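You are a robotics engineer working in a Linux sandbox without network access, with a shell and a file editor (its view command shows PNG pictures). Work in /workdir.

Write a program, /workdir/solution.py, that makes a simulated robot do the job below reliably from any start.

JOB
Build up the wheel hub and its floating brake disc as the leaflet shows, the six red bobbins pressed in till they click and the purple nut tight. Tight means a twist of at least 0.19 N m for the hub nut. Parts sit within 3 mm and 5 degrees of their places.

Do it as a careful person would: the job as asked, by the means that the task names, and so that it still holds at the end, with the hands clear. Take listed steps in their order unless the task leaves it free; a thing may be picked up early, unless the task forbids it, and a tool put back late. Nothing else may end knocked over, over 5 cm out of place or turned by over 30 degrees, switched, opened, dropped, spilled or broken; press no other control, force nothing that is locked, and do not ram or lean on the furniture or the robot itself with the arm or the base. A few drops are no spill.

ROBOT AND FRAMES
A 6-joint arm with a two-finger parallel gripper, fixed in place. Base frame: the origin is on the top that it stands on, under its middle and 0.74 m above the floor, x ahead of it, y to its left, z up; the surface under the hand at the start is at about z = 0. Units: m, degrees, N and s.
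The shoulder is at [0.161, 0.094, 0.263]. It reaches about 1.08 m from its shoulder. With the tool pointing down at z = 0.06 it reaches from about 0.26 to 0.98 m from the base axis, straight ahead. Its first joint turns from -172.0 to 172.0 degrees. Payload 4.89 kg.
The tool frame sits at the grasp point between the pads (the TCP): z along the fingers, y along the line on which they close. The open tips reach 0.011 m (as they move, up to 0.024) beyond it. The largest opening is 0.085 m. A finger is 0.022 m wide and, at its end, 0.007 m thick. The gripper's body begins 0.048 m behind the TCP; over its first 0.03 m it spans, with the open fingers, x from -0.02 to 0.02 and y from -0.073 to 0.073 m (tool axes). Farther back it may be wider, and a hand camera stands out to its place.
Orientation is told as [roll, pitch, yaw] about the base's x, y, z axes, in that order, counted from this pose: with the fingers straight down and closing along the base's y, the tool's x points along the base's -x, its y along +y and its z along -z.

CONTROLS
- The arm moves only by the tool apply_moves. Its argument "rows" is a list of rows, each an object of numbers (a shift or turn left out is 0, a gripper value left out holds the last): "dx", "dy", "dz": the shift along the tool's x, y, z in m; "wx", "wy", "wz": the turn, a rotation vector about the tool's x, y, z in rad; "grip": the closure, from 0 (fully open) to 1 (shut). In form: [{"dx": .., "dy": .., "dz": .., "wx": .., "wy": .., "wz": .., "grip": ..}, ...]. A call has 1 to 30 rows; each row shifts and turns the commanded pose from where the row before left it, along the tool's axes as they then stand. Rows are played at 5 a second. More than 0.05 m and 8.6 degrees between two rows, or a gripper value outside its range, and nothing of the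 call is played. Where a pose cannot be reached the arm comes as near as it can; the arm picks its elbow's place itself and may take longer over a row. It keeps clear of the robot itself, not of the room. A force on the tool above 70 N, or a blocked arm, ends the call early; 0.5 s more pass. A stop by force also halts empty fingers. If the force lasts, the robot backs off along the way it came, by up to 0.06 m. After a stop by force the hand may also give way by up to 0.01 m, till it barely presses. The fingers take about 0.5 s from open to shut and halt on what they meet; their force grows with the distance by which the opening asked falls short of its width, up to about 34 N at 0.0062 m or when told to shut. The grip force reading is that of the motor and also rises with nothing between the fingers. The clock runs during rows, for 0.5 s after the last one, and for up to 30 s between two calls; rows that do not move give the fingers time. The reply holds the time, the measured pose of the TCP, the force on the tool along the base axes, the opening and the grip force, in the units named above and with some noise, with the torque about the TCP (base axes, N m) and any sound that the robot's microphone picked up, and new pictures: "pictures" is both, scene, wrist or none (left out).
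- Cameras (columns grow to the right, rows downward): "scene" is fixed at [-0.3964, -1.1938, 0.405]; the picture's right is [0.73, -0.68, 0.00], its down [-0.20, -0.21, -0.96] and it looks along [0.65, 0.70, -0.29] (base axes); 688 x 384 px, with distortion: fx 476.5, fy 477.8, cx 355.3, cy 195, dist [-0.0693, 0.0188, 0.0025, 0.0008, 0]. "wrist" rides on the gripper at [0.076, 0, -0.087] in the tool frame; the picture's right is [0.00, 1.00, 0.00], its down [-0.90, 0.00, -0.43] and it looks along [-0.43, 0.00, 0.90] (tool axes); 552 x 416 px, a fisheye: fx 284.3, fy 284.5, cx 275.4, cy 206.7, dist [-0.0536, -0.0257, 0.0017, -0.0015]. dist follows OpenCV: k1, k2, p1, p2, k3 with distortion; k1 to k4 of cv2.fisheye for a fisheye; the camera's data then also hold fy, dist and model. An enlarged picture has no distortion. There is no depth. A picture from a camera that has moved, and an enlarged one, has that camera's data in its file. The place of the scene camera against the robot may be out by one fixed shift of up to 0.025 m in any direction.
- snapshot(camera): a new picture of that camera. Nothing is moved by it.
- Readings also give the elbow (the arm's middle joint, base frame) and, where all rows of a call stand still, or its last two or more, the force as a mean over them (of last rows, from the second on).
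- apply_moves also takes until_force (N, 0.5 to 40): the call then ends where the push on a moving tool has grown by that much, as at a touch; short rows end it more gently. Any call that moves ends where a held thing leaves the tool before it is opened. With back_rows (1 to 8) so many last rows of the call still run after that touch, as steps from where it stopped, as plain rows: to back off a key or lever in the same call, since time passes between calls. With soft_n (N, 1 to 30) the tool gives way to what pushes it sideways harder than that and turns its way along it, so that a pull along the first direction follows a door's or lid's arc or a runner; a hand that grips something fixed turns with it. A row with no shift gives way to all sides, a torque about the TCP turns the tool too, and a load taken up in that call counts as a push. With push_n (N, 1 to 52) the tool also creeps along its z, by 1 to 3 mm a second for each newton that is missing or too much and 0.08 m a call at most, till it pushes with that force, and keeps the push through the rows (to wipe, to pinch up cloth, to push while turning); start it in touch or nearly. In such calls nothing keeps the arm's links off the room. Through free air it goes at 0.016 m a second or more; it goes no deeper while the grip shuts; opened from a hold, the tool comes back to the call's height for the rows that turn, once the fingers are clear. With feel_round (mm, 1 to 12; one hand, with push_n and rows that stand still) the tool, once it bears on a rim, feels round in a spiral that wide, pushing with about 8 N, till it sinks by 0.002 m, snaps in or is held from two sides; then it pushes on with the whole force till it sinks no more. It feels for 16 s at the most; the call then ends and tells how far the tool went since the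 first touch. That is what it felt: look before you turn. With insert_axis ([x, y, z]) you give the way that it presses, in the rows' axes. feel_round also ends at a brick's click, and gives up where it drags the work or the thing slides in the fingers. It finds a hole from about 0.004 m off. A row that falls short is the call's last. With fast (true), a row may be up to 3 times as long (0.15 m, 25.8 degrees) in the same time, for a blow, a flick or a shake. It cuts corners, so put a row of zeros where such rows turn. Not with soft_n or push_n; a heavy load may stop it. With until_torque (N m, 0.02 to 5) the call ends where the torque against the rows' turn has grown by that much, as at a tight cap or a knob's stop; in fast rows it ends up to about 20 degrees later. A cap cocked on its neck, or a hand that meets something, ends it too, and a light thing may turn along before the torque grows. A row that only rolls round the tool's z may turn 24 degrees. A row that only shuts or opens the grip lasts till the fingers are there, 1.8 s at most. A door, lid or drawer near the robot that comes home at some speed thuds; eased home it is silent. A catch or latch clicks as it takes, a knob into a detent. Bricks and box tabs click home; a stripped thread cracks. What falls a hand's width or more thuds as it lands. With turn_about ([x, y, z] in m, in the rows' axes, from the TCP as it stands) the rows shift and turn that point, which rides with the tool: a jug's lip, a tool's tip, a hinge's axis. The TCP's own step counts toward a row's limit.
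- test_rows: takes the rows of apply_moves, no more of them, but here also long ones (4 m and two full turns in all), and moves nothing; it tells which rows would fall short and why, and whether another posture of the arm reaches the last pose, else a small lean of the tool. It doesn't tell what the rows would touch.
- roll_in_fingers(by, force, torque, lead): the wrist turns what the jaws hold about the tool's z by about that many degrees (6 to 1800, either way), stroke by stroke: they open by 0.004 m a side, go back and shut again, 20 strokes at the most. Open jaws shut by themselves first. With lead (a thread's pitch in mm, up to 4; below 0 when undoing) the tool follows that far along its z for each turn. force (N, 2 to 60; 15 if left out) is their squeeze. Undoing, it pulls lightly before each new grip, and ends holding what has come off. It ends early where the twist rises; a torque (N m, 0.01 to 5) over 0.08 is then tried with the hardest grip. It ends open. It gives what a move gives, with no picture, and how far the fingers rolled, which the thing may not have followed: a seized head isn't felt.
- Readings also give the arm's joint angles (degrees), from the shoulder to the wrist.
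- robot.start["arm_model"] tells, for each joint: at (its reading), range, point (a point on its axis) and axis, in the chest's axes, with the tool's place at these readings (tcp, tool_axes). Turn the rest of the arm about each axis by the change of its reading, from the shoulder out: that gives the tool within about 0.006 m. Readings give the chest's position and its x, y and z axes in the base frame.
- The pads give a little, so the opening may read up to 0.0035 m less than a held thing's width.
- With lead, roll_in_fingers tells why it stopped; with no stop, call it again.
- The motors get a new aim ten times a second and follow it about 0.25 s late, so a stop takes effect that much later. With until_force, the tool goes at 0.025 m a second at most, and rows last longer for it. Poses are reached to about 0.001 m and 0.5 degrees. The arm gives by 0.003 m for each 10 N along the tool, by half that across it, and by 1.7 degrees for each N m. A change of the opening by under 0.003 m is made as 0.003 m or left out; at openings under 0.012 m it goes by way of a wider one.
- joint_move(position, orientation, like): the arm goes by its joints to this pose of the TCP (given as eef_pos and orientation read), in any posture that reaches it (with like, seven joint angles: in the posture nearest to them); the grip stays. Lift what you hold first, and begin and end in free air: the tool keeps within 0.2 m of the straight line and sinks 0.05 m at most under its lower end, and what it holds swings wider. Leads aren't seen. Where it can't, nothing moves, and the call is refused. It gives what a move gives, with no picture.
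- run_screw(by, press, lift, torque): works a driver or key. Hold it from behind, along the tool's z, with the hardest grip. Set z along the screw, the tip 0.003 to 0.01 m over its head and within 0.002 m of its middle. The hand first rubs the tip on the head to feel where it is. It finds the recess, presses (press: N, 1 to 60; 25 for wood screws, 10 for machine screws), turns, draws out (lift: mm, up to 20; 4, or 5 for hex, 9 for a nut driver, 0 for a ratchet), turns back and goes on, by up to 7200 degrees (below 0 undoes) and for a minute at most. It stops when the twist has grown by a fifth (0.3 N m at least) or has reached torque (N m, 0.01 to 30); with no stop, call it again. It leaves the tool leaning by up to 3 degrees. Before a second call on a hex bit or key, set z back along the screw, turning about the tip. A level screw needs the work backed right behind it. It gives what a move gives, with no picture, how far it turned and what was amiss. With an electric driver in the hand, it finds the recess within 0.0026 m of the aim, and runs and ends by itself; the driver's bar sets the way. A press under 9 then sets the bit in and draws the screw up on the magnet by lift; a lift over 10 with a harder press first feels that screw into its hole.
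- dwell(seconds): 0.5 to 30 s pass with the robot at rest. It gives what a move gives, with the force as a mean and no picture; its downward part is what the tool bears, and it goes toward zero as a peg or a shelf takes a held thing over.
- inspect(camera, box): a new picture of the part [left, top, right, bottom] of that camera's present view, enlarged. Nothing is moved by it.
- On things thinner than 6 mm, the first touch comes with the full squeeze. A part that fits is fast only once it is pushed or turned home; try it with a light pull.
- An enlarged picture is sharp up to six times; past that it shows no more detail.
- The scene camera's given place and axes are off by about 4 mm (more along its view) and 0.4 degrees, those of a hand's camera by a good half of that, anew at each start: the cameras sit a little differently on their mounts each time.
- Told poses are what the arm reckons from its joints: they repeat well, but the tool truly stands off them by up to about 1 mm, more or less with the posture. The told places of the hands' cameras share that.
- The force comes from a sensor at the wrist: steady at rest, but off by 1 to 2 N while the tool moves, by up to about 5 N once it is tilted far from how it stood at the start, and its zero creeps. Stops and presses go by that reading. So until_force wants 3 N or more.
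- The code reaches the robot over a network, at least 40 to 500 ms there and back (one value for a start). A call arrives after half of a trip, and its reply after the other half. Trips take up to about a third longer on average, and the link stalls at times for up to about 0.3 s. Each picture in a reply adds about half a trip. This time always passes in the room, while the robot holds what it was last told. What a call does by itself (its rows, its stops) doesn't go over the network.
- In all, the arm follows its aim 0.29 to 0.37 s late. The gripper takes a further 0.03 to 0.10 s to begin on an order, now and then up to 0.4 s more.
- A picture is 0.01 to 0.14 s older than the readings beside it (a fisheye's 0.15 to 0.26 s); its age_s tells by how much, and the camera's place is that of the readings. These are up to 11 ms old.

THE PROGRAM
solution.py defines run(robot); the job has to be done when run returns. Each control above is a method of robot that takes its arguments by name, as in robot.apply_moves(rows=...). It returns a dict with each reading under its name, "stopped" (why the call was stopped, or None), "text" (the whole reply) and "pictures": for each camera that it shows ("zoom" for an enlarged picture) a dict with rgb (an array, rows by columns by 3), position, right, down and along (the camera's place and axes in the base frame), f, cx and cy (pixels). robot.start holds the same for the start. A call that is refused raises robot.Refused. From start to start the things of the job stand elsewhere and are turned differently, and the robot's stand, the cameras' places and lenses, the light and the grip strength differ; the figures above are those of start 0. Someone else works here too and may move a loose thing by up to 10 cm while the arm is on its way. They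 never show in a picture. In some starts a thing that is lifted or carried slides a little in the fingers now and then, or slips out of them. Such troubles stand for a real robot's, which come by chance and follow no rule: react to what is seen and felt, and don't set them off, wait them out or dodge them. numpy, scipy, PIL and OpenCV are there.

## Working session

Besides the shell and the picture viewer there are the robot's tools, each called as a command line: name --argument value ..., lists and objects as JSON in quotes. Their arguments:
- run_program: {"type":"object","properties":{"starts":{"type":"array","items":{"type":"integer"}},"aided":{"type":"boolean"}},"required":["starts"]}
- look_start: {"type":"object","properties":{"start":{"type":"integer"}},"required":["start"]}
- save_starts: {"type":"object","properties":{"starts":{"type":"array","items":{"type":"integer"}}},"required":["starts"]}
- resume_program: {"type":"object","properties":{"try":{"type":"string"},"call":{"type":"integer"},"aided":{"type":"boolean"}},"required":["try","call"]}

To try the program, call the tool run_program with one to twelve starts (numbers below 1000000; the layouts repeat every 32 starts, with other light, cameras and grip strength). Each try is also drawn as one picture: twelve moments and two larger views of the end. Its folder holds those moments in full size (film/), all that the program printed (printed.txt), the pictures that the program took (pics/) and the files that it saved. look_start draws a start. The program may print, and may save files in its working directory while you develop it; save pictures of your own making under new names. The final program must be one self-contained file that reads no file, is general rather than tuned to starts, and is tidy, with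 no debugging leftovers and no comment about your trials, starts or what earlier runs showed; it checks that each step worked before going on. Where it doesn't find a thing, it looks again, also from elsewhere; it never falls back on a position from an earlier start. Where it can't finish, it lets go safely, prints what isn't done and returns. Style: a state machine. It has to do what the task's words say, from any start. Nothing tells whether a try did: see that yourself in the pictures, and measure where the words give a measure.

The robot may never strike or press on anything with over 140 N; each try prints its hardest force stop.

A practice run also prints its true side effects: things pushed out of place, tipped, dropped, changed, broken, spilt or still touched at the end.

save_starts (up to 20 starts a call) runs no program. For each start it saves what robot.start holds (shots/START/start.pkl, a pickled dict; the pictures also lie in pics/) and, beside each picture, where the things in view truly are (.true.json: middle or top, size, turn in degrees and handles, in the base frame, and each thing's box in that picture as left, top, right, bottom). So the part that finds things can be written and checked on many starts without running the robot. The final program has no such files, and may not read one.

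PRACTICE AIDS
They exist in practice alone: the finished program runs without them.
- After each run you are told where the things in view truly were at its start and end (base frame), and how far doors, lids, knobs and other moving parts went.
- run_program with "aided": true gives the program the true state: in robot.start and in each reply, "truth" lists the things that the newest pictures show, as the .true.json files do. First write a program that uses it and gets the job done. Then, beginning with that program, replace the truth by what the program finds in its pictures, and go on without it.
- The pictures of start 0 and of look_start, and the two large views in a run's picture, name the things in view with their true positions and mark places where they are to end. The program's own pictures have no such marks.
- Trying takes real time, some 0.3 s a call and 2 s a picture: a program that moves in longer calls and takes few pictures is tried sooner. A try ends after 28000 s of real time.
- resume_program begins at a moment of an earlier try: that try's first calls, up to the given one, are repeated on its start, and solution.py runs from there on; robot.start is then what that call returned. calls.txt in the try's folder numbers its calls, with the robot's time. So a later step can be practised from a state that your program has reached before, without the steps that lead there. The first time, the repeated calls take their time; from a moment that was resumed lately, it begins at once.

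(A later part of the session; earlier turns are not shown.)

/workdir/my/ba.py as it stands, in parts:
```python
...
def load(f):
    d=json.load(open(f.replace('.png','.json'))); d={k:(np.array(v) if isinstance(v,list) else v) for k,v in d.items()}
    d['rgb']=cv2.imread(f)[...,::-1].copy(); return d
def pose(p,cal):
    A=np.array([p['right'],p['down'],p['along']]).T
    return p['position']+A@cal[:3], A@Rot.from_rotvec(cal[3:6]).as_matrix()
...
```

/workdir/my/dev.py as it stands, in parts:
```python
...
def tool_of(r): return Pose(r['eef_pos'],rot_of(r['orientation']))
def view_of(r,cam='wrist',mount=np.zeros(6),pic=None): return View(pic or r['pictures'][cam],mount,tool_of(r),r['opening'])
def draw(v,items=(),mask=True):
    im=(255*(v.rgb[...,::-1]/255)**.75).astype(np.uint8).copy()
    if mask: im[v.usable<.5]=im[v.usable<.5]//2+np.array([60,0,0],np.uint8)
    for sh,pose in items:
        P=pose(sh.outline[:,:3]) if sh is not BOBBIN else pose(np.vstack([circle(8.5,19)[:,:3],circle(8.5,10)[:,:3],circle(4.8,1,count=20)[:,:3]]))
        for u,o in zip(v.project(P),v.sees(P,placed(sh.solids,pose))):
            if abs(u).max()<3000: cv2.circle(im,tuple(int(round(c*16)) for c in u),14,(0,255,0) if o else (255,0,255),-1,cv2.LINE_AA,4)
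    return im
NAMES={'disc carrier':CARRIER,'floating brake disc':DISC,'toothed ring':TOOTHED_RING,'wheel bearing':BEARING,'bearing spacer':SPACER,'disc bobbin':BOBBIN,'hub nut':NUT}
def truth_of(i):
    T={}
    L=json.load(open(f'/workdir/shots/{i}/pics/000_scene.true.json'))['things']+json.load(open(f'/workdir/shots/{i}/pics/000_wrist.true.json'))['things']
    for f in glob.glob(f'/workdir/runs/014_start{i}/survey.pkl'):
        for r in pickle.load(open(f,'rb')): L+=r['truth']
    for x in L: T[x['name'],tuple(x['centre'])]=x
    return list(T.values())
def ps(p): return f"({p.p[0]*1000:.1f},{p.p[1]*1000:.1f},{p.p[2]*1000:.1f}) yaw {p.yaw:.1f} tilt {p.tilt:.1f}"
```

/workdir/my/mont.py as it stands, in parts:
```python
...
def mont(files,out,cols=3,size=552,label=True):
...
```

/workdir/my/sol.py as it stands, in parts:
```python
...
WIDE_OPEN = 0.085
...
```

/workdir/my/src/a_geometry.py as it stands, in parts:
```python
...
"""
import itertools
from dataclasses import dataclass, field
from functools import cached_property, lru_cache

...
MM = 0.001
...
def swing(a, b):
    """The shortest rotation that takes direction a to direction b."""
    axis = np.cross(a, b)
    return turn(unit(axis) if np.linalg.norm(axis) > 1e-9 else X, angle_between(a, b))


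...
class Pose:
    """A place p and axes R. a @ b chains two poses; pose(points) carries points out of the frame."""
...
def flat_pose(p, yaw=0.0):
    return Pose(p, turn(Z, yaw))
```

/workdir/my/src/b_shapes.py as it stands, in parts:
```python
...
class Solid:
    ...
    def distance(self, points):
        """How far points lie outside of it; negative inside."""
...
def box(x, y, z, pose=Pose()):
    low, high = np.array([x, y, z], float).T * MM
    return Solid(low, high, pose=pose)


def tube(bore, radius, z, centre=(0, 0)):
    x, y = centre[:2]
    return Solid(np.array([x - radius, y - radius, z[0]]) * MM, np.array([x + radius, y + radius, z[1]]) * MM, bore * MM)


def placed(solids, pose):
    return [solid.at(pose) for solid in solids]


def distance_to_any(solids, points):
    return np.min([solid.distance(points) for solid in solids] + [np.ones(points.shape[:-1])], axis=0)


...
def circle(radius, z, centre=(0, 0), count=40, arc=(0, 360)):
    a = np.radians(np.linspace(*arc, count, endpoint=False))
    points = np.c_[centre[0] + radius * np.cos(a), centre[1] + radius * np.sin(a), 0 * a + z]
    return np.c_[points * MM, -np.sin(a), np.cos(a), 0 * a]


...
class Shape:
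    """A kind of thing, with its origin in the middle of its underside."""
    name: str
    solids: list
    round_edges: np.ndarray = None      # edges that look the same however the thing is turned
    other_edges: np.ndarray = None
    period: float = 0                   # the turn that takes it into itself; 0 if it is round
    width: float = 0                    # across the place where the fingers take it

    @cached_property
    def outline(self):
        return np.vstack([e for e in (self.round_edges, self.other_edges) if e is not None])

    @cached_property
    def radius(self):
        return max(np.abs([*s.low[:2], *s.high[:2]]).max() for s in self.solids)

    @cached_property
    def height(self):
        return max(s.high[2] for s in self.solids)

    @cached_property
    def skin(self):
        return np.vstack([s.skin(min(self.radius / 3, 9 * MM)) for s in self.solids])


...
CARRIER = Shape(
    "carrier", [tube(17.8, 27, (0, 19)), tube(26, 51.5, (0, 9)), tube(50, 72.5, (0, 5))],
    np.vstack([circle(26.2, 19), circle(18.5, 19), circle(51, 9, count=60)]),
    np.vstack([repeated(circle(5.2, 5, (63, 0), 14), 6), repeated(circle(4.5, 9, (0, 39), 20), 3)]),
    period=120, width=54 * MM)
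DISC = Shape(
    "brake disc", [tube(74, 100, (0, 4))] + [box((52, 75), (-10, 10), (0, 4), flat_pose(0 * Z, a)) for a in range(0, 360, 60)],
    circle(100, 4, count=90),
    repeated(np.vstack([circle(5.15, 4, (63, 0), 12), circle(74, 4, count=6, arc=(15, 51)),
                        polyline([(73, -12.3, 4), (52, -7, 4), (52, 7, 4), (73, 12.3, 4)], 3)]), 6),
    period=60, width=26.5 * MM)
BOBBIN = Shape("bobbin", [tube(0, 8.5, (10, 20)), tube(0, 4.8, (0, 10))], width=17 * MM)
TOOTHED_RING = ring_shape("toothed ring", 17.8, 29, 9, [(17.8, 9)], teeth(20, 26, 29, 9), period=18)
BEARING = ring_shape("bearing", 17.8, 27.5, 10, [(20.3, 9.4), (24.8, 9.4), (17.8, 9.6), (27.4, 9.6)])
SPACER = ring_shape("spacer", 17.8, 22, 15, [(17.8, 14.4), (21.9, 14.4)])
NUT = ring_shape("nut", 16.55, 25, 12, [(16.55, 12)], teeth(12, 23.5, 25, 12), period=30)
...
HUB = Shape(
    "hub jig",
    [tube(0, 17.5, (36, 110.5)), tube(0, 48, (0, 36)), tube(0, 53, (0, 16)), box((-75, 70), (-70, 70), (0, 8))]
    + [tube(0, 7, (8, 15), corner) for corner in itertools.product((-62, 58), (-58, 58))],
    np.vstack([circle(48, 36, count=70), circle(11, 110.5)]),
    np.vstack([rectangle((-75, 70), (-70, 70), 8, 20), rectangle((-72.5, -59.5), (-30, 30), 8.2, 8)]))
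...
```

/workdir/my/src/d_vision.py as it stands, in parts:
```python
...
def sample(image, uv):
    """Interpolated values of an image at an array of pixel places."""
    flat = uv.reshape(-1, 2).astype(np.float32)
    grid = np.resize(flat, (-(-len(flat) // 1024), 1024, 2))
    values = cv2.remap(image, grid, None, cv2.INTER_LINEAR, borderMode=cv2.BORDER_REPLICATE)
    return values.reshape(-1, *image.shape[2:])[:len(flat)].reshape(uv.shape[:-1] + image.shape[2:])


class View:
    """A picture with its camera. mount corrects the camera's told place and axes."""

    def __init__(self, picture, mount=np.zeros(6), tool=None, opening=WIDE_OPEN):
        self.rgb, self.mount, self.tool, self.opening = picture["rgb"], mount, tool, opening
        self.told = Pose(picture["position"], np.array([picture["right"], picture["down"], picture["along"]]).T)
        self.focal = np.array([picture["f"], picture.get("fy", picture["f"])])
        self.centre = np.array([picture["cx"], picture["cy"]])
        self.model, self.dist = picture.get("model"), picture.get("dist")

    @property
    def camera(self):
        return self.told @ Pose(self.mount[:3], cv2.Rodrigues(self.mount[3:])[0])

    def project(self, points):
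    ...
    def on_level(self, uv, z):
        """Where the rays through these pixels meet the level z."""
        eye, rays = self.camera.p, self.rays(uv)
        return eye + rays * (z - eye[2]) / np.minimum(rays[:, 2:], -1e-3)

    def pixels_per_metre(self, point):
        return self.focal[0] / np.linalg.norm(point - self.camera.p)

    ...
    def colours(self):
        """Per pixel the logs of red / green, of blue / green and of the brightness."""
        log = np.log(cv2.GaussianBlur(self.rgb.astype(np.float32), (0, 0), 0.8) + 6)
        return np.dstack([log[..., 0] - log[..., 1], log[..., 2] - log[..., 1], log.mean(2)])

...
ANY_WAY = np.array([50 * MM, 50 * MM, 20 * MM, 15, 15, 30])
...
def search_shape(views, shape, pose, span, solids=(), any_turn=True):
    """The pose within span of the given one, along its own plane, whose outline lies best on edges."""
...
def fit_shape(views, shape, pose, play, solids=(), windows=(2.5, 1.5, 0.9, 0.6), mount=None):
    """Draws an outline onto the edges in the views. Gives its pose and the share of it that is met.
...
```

```bash
cd /workdir; python3 - <<'E'
import pickle
d=pickle.load(open('runs/007_start0/cal0.pkl','rb'))
print([t[0] for t in d]); z=d[0][1]; print(z.keys()); r=d[0][2]; print(r.keys()); print(r['text'])
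p=z['pictures']['zoom'] if 'pictures' in z else z
print({k:v for k,v in p.items() if k!='rgb'}); print(z.get('text'))
s=pickle.load(open('shots/0/start.pkl','rb')); print(s.keys()); print({k:v for k,v in s['pictures']['wrist'].items() if k!='rgb'})
E
cat my/e5.py; cat my/e6.py; grep -h -i "snap\|heard" runs/01[0-3]*/printed.txt | head -5; grep -h "left the" runs/0*/printed.txt | head -3
```

```text
['disc', 'disc', 'disc', 'carrier', 'carrier', 'carrier', 'carrier', 'ring', 'ring', 'bearing', 'bearing', 'nut', 'nut', 'spacer', 'spacer', 'bobbin', 'bobbin']
dict_keys(['position', 'right', 'down', 'along', 'f', 'cx', 'cy', 'age_s', 'rgb'])
dict_keys(['stopped', 'text', 'time', 'eef_pos', 'orientation', 'contact_force', 'mean force', 'moment', 'opening', 'grasp_force', 'joint angles', 'elbow', "joints allow a turn about the tool's z of", 'chest position', 'chest axes'])
time: 12.3
eef_pos: [0.2349, -0.2932, 0.1849]
orientation: [0.3, 10.0, 0.1]
contact_force: [0.3, -0.1, -0.5]
mean force: [0.2, 0.38, -0.27]
moment: [0.03, 0.06, -0.01]
opening: 0.0851
grasp_force: 0.2
joint angles: [-75.2, -7.7, 0.0, 138.4, 127.9, 99.5, -75.0]
elbow: [0.0521, 0.0569, 0.6839]
joints allow a turn about the tool's z of: [250.0, -100.0]
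chest position: [-0.0001, 0.0001, 0.2627]
chest axes: [[1.0, 0.0, 0.0], [0.0, 1.0, 0.0], [0.0, 0.0, 1.0]]
{'position': array([ 0.1744, -0.2942,  0.2841]), 'right': array([-0.0014,  1.    ,  0.0048]), 'down': array([9.635e-01, 1.000e-04, 2.679e-01]), 'along': array([ 0.2679,  0.005 , -0.9634]), 'f': 589.9, 'cx': 277.0, 'cy': 275.1, 'age_s': 0.233}
None
dict_keys(['stopped', 'text', 'time', 'eef_pos', 'orientation', 'contact_force', 'moment', 'opening', 'grasp_force', 'joint angles', 'elbow', 'chest position', 'chest axes', 'pictures', 'arm_model'])
{'position': array([ 0.4235, -0.274 ,  0.4685]), 'right': array([ 5.e-04,  1.e+00, -4.e-04]), 'down': array([ 9.023e-01, -3.000e-04,  4.312e-01]), 'along': array([ 4.312e-01, -5.000e-04, -9.023e-01]), 'f': 284.3, 'cx': 275.4, 'cy': 206.7, 'fy': 284.5, 'dist': array([-0.0536, -0.0257,  0.0017, -0.0015]), 'model': 'fisheye', 'age_s': 0.235}
H=np.array([0.2293,-0.4603])
def tip(w): return np.interp(w,[0,.025,.044,.054,.065,.085],[.024,.0238,.022,.0203,.018,.011])
def run(robot):
    a=Arm(robot)
    def P(t): print(t,short(a.last))
    def find(n):
        t=robot.snapshot(camera='scene')['truth']; t=t['things'] if isinstance(t,dict) else t
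        c=[x['centre'] for x in t if x['name']==n][0]; print(n,c,a.p,a.last['time']); return np.array(c[:2])-[.0005,.0003]
    for nm,w,h,seat in (('bearing spacer',.044,.015,.084),('hub nut',.05,.012,.099)):
        find('hub nut'); c=find(nm); R=down(-90)
        if nm=='bearing spacer': R=Rot.from_euler('x',-20,degrees=True).as_matrix()@down(-90)
        z=R[:,2]; low=.0015+.011*np.hypot(*z[:2]); g=at(c,low)-z*tip(w)
        a.go(at(H,.2)+[-.05,-.1,0],R,grip=.1); find('hub nut'); a.go(g-z*.08+[0,0,.03],R);  c=find(nm); g=at(c,low)-z*tip(w); a.go(g-z*.08+[0,0,.03],R); a.go(g,R,step=.02,rest=3);a.go(g,R,rest=3); a.grip(1); P(nm); find('hub nut')
        off=a.p-at(c,0)
        a.go(g-z*.08+[0,0,.03],R); a.go(at(H,.2)+[-.05,-.1,0],R);a.go(at(H,.13)+off,R,rest=3); a.go(at(H,.115)+off,R,rest=4); P('above'); zoom(robot,220,(275,260))
        a.go(at(H,seat-.004)+off,R,step=.003,rest=3,until_force=8,soft_n=2); P('down'); print('   bottom z',a.p[2]-off[2],seat)
        if nm=='hub nut': break
        a.grip(.3); a.go(at(H,.16)+off,R)
    for i in range(2):
        a.note(robot.roll_in_fingers(by=1800,force=15,torque=.3,lead=1.5)); P('roll'); zoom(robot,220,(275,260))
    a.go(at(H,.2),down(0),rest=3); robot.inspect(camera='scene',box=[270,180,410,280])
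def chroma(rgb):
    L=np.log(cv2.GaussianBlur(rgb.astype(np.float32),(0,0),.8)+6)
    return np.dstack([L[...,0]-L[...,1],L[...,2]-L[...,1],L.mean(2)])
def table(c):
    m=(c[...,0]>.1)&(c[...,2]>3.6)&(c[...,1]<-.08); t=np.median(c[m],0)
    for i in range(3):
        m=(np.hypot(c[...,0]-t[0],c[...,1]-t[1])<.1); t=np.median(c[m],0)
    return t
def run(robot):
    a=Arm(robot); p=robot.start['pictures']['scene']; c=chroma(p['rgb']); c=c-table(c)
    n,l,s,ce=cv2.connectedComponentsWithStats(((c[...,1]<-.4)&(abs(c[...,0])<.25)).astype(np.uint8)); u=ce[np.argmax(s[1:,4])+1]
    d=p['along']+p['right']*(u[0]-p['cx'])/p['f']+p['down']*(u[1]-p['cy'])/p['f']; g=p['position']-d*p['position'][2]/d[2]
    az=np.arctan2(g[1],g[0]); e=np.array([np.cos(az),np.sin(az)]); out=[]
    for r in (.42,.58,.74):
        a.go(at(e*r,.36),down(np.degrees(az)),rest=4,pictures='wrist'); out.append(a.last)
    pickle.dump(out,open('survey.pkl','wb'))
0.07 time=127.7 eef_pos=[0.1747, -0.4919, 0.0697] orientation=[-0.3, 0.0, 30.1] contact_force=[-0.1, 0.1, 19.9] moment=[0.1, 0.0, -0.07] opening=0.0168 grasp_force=34.7 stopped=None | mean force: [-0.28, 0.52, 19.82] / heard: snap
7 time=137.2 p=[0.1756, -0.4919, 0.079] o=[0.3, 0.2, 30.0] F=[0.1, 5.8, 19.3] moment=[0.13, -0.05, 0.02] opening=0.0 g=24.0  | mean force: [0.42, 5.24, 19.24] / heard: snap
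lifted time=53.0 eef_pos=[0.1654, -0.3181, 0.1514] orientation=[0.2, -0.5, -72.9] contact_force=[0.0, -0.4, -0.2] moment=[0.06, 0.01, -0.02] opening=0.0 grasp_force=27.8 stopped=stopped in row 6: the held thing left the tool; the commanded pose is now the measured one | mean force: [-0.34, 0.24, 0.42] / stopped in row 6: the held thing left the tool; the commanded pose is now the measured one
```

```bash
cd /workdir; python3 - <<'E'
import re
p='my/src/b_shapes.py'; s=open(p).read()
s=s.replace('''def distance_to_any(solids, points):
    return np.min([solid.distance(points) for solid in solids] + [np.ones(points.shape[:-1])], axis=0)
''','''def distance_to_any(solids, points, enough=0.03):
    """How far each point lies from the nearest solid, up to a distance that is enough."""
    low, high = points.reshape(-1, 3).min(0), points.reshape(-1, 3).max(0)
    middle, reach = (low + high) / 2, math.dist(low, high) / 2 + enough
    gaps = np.full(points.shape[:-1], enough)
    for solid in solids:
        if math.dist(solid.centre, middle) < solid.reach + reach and solid.distance(middle) < reach:
            gaps = np.minimum(gaps, solid.distance(points))
    return gaps
''')
s=s.replace('''    "carrier", [tube(17.8, 27, (0, 19)), tube(26, 51.5, (0, 9)), tube(50, 72.5, (0, 5))],''','''    "carrier", [tube(17.8, 27, (0, 19)), tube(26, 51.5, (0, 9))] + spokes((50, 72.5), (-10.5, 10.5), (0, 5)),''')
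s=s.replace('''[tube(74, 100, (0, 4))] + [box((52, 75), (-10, 10), (0, 4), flat_pose(0 * Z, a)) for a in range(0, 360, 60)],''','''[tube(74, 100, (0, 4))] + spokes((52, 75), (-10, 10), (0, 4)),''')
s=s.replace('''def placed(solids, pose):''','''def spokes(x, y, z):
    return [box(x, y, z, flat_pose(0 * Z, a)) for a in range(0, 360, 60)]


def placed(solids, pose):''')
s=s.replace('''    width: float = 0                    # across the place where the fingers take it
''','''    width: float = 0                    # across the place where the fingers take it
    tip_level: float = 1.5 * MM         # how far down the fingertips go there
''')
s=s.replace("period=120, width=54 * MM)","period=120, width=54 * MM, tip_level=11 * MM)")
s=s.replace("period=60, width=26.5 * MM)","period=60, width=26 * MM, tip_level=-11.5 * MM)")
s=s.replace('''BOBBIN = Shape("bobbin", [tube(0, 8.5, (10, 20)), tube(0, 4.8, (0, 10))], width=17 * MM)''','''BOBBIN = Shape("bobbin", [tube(0, 8.5, (10, 20)), tube(0, 4.8, (0, 10))], width=17 * MM, tip_level=12 * MM)
BOBBIN_HEAD = np.array([0, 0, 15 * MM])
BOBBIN_RIMS = [np.vstack([circle(8.5, 10), circle(8.5, 20)])[:, :3], np.vstack([circle(4.8, 0.6), circle(4.8, 10)])[:, :3]]''')
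open(p,'w').write(s)
p='my/src/a_geometry.py'; s=open(p).read()
s=s.replace("import itertools\n","import itertools\nimport math\n")
open(p,'w').write(s)
p='my/src/d_vision.py'; s=open(p).read()
s=s.replace('''    """A picture with its camera. mount corrects the camera's told place and axes."""

    def __init__(self, picture, mount=np.zeros(6), tool=None, opening=WIDE_OPEN):''','''    """A picture with its camera. mount, a shift and a turn in the tool's axes, corrects the hand's camera."""

    def __init__(self, picture, tool=None, opening=WIDE_OPEN, mount=None):''')
s=s.replace('''        return self.told @ Pose(self.mount[:3], cv2.Rodrigues(self.mount[3:])[0])''','''        if self.tool is None:
            return self.told
        shift, spin = self.mount.reshape(2, 3) @ self.tool.R.T
        return Pose(self.told.p + shift, cv2.Rodrigues(spin)[0] @ self.told.R)''')
s+='''
RED = 0.72
COMPASS = circle(1 / MM, 0, count=72)[:, :2]


def red_border(view, near, within):
    """The pixel places round the red patch that lies nearest to a point, and that patch's middle."""
    red = cv2.morphologyEx((view.colours[..., 0] > RED).astype(np.uint8), cv2.MORPH_OPEN, np.ones((5, 5)))
    scale, centre = view.pixels_per_metre(near), view.project(near)
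    patches = [c for c in cv2.findContours(red, cv2.RETR_EXTERNAL, cv2.CHAIN_APPROX_NONE)[0]
               if cv2.contourArea(c) > (7 * MM * scale) ** 2]
    patch = max(patches, key=lambda c: cv2.pointPolygonTest(c, tuple(centre), True), default=None)
    if patch is None or cv2.pointPolygonTest(patch, tuple(centre), True) < -within * scale:
        return None
    border = patch[::max(1, len(patch) // 90), 0].astype(float)
    return border[sample(view.usable, border) > 0.99], border.mean(0)


def fit_bobbin(views, borders, pose, play):
    """Draws a bobbin's silhouette onto red borders. Gives its pose and the share of them that is met."""
    free = np.r_[play[:5], 0] > 0
    frame = Pose(pose(BOBBIN_HEAD), swing(Z, pose.axis))

    def apply(x):
        change = np.zeros(6)
        change[free] = x * play[free]
        return Pose(frame.p + change[:3], frame.R @ cv2.Rodrigues(np.radians(change[3:]))[0]) @ Pose(-BOBBIN_HEAD)

    def misses(x):
        now, gaps = apply(x), []
        for view, border in zip(views, borders):
            extents = [(view.project(now(rims)) @ COMPASS.T).max(0) for rims in BOBBIN_RIMS]
            outside = np.min([(border @ COMPASS.T - extent).max(1) for extent in extents], axis=0) + 0.5
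            gaps.append(outside / view.pixels_per_metre(now.p) / (0.3 * MM))
        return np.concatenate(gaps + [x])

    x = np.zeros(free.sum())
    for width in (6, 1):
        x = least_squares(misses, x, loss="cauchy", f_scale=width, max_nfev=25, x_scale="jac").x
    gaps = misses(x)[:-len(x)]
    return apply(x), np.exp(-0.25 * gaps ** 2).sum() / max(len(gaps), 30 * len(views))


def triangulate(views, pixels):
    rays = [view.rays(uv)[0] for view, uv in zip(views, pixels)]
    across = [np.eye(3) - np.outer(ray, ray) for ray in rays]
    return np.linalg.solve(sum(across), sum(a @ view.camera.p for a, view in zip(across, views)))


'''
open(p,'w').write(s)
p='my/dev.py'; s=open(p).read()
s=s.replace("View(pic or r['pictures'][cam],mount,tool_of(r),r['opening'])","View(pic or r['pictures'][cam],tool_of(r),r['opening'],mount)")
open(p,'w').write(s)
E
cat > my/t2.py <<'E'
from dev import *
import time
d=pickle.load(open('runs/006_start0/cal0.pkl','rb')); print(len(d),type(d[0]),[type(x) for x in d[0]])
mount=np.zeros(6)
V=[view_of(x[-1],mount=mount,pic=x[-2]) for x in d]
t=time.time()
hub,s=fit_shape(V,HUB,flat_pose([.228,-.458,0]),ANY_WAY*[1,1,1,0,0,1],windows=(5,3,1.5,.9,.6),mount=mount)
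print(ps(hub),s,mount[:3]*1000,np.degrees(mount[3:]),time.time()-t)
print(pickle.load(open('my/hubpar.pkl','rb')))
d=pickle.load(open('runs/007_start0/cal0.pkl','rb')); T=truth_of(0); ims=[]
for tag,sh in dict(disc=DISC,carrier=CARRIER,ring=TOOTHED_RING,bearing=BEARING,nut=NUT,spacer=SPACER,bobbin=BOBBIN).items():
    V=[view_of(r,mount=mount,pic=z) for t,z,r in d if t==tag][:2]
    c=V[0].on_level(V[0].centre,.01)[0]
    tr=min([x for x in T if NAMES.get(x['name']) is sh],key=lambda x:np.linalg.norm(np.array(x['centre'])-c))
    p0=flat_pose([tr['centre'][0]+.004,tr['centre'][1]-.003,tr['foot_top_z'][0]]); t=time.time()
    if sh is BOBBIN:
        B=[red_border(v,p0.p,.02) for v in V]; c=triangulate(V,[b[1] for b in B]); print(c)
        for ax in (Z,-Z,X,Y):
            p,s=fit_bobbin(V,[b[0] for b in B],Pose(c,swing(Z,ax))@Pose(-BOBBIN_HEAD),ANY_WAY); print('   ',ax,ps(p),s)
        p,s=fit_bobbin(V,[b[0] for b in B],Pose(c)@Pose(-BOBBIN_HEAD),ANY_WAY)
    else:
        p=search_shape(V,sh,p0,.012); p,s=fit_shape(V,sh,p,ANY_WAY)
    print(tag,tr['centre'],tr['yaw'],ps(p),round(s,2),round(time.time()-t,2))
    ims+=[draw(v,[(sh,p)]) for v in V[:1]]
mont(ims+[draw(V[1],[(sh,p)])],'my/a.png',4,450)
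E
python3 my/t2.py
```

```text
32 <class 'tuple'> [<class 'str'>, <class 'dict'>, <class 'dict'>]
(229.3,-460.3,0.2) yaw 0.1 tilt 0.0 0.664973007303906 [-1.2469 -1.1981 -0.4201] [-0.0587 -0.0255 -0.0656] 1.325732946395874
{'x': np.float64(0.22932726503511972), 'y': np.float64(-0.4603305523040647), 'yaw': np.float64(-0.0011071588349797483), 'fr': np.float64(0.048036082880718395), 'fz': np.float64(0.03627611632852003), 'rr': np.float64(0.011010299665717063), 'tz': np.float64(0.11077950629391556), 'tr': 0.015, 'pw': np.float64(0.1430559582970192), 'ph': np.float64(0.14005320128436177), 'px': np.float64(-0.0015527250876645553), 'pz': np.float64(0.006675505481812476), 'lx': np.float64(-0.06605152058527554), 'lw': np.float64(0.013057649755553442), 'lh': np.float64(0.06008723016350794), 'lz': np.float64(0.008564521239646117), 'c0': np.float64(-0.001199337077004534), 'c1': np.float64(0.0013887999714384009), 'c2': np.float64(0.00019255028512854476), 'c3': np.float64(-0.00012367461700045173), 'c4': np.float64(0.0014558849832640053), 'c5': np.float64(0.0016175961983267977)}
disc [0.248, -0.293, 0.024] -73.0 (247.1,-293.8,21.9) yaw -12.7 tilt 0.2 0.98 0.15
carrier [0.257, -0.612, 0.01] -72.0 (256.7,-612.6,-0.1) yaw 48.0 tilt 0.1 0.89 0.19
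ring [-0.027, -0.582, 0.005] 69.0 (-27.4,-582.2,0.1) yaw -0.8 tilt 0.1 0.98 0.13
bearing [0.024, -0.714, 0.005] -151.0 (23.1,-714.3,-0.4) yaw 0.1 tilt 1.0 0.8 0.15
nut [0.127, -0.805, 0.006] -169.0 (126.4,-805.0,0.1) yaw -14.8 tilt 0.2 0.92 0.12
spacer [0.188, -0.911, 0.008] 169.0 (187.0,-911.3,-0.0) yaw -0.0 tilt 0.5 0.97 0.13
[ 0.1193 -0.6403  0.0144]
    [0. 0. 1.] (120.1,-641.4,-1.1) yaw -0.1 tilt 4.2 0.8307458640638821
    [-0. -0. -1.] (117.7,-639.7,28.9) yaw -180.1 tilt 173.2 0.8038836703442678
    [1. 0. 0.] (105.5,-640.6,13.6) yaw 0.1 tilt 85.6 0.5040971023126173
    [0. 1. 0.] (119.9,-654.2,10.8) yaw 0.9 tilt 74.2 0.5265951397141144
bobbin [0.12, -0.64, 0.01] -86.0 (120.1,-641.4,-1.1) yaw -0.1 tilt 4.2 0.83 0.31
```

View /workdir/my/a.png

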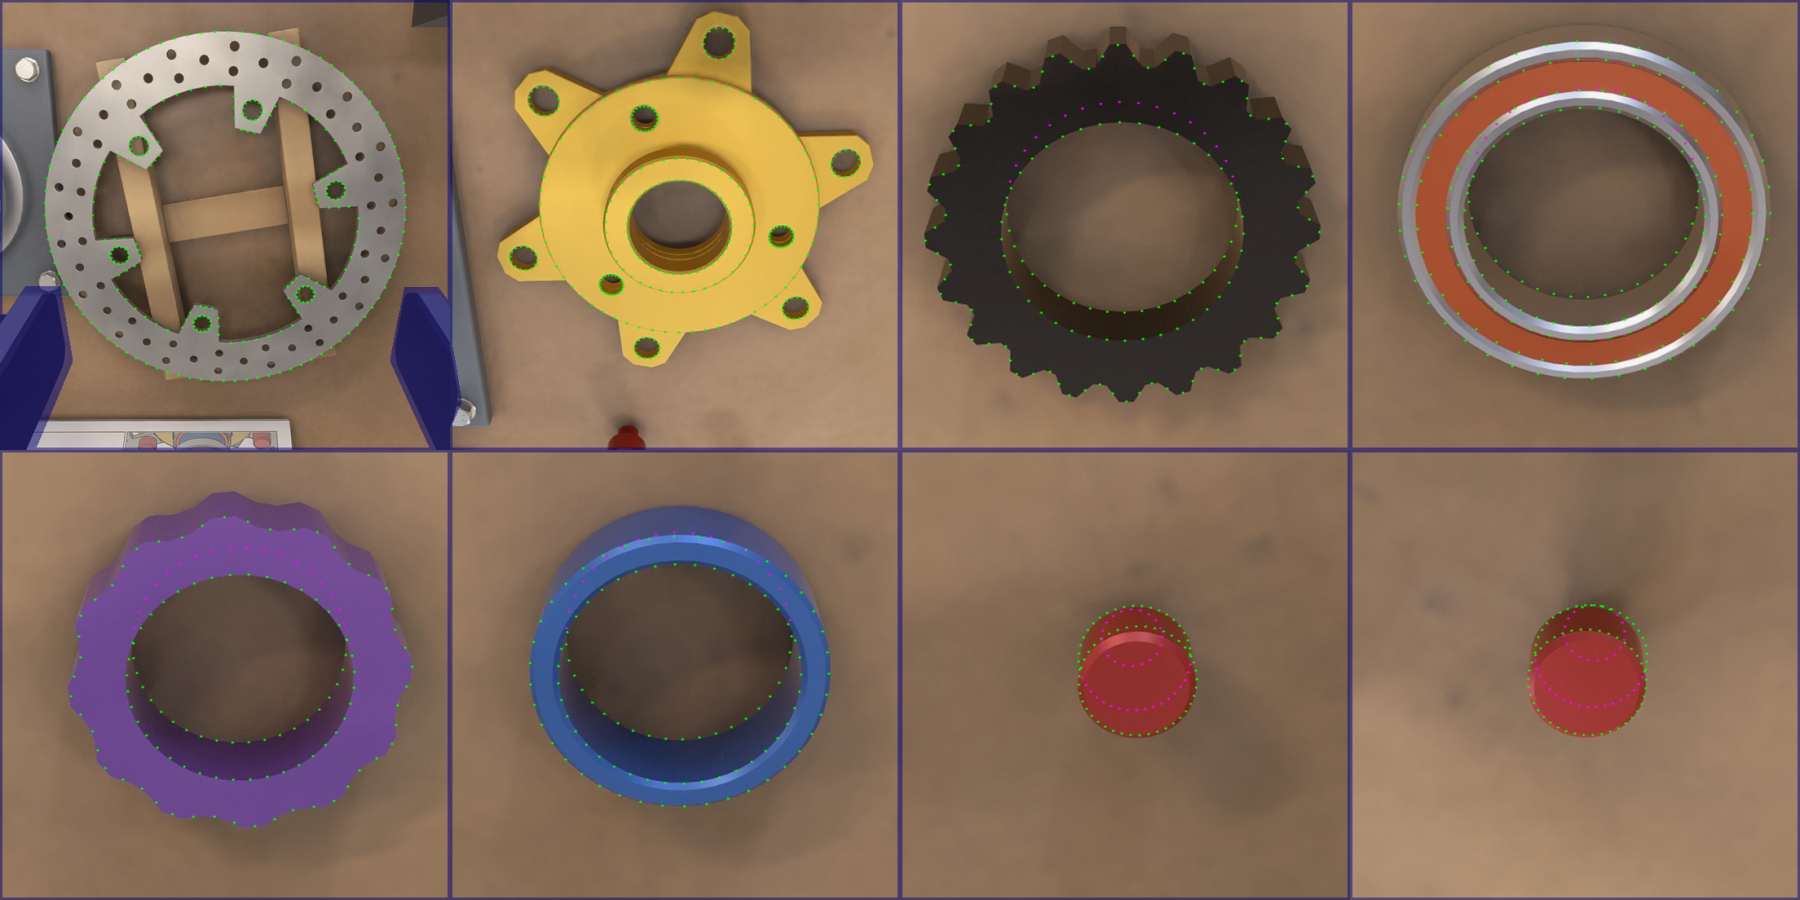

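```bash
cd /workdir; ls my/src; tail -60 my/src/d_vision.py | head -20
```

```text
a_geometry.py
b_shapes.py
c_robot.py
d_vision.py
e_find.py
            seen_count += seen.sum()
            use = seen & found
            pairs.append((view, shape.outline[use, :3], (uv + offset[:, None] * across)[use], across[use],
                          max(0.6, window * scale / 3)))
        if sum(len(pair[1]) for pair in pairs) < 12:
            return pose, 0.0
        x = least_squares(misses, x, loss="cauchy", max_nfev=12, x_scale="jac").x
        share = (np.abs(misses(x)[:-len(x)]) < 1.5).sum() / max(seen_count, 0.3 * len(shape.outline))
    return apply(x), share



RED = 0.72
COMPASS = circle(1 / MM, 0, count=72)[:, :2]


def red_border(view, near, within):
    """The pixel places round the red patch that lies nearest to a point, and that patch's middle."""
    red = cv2.morphologyEx((view.colours[..., 0] > RED).astype(np.uint8), cv2.MORPH_OPEN, np.ones((5, 5)))
    scale, centre = view.pixels_per_metre(near), view.project(near)
```

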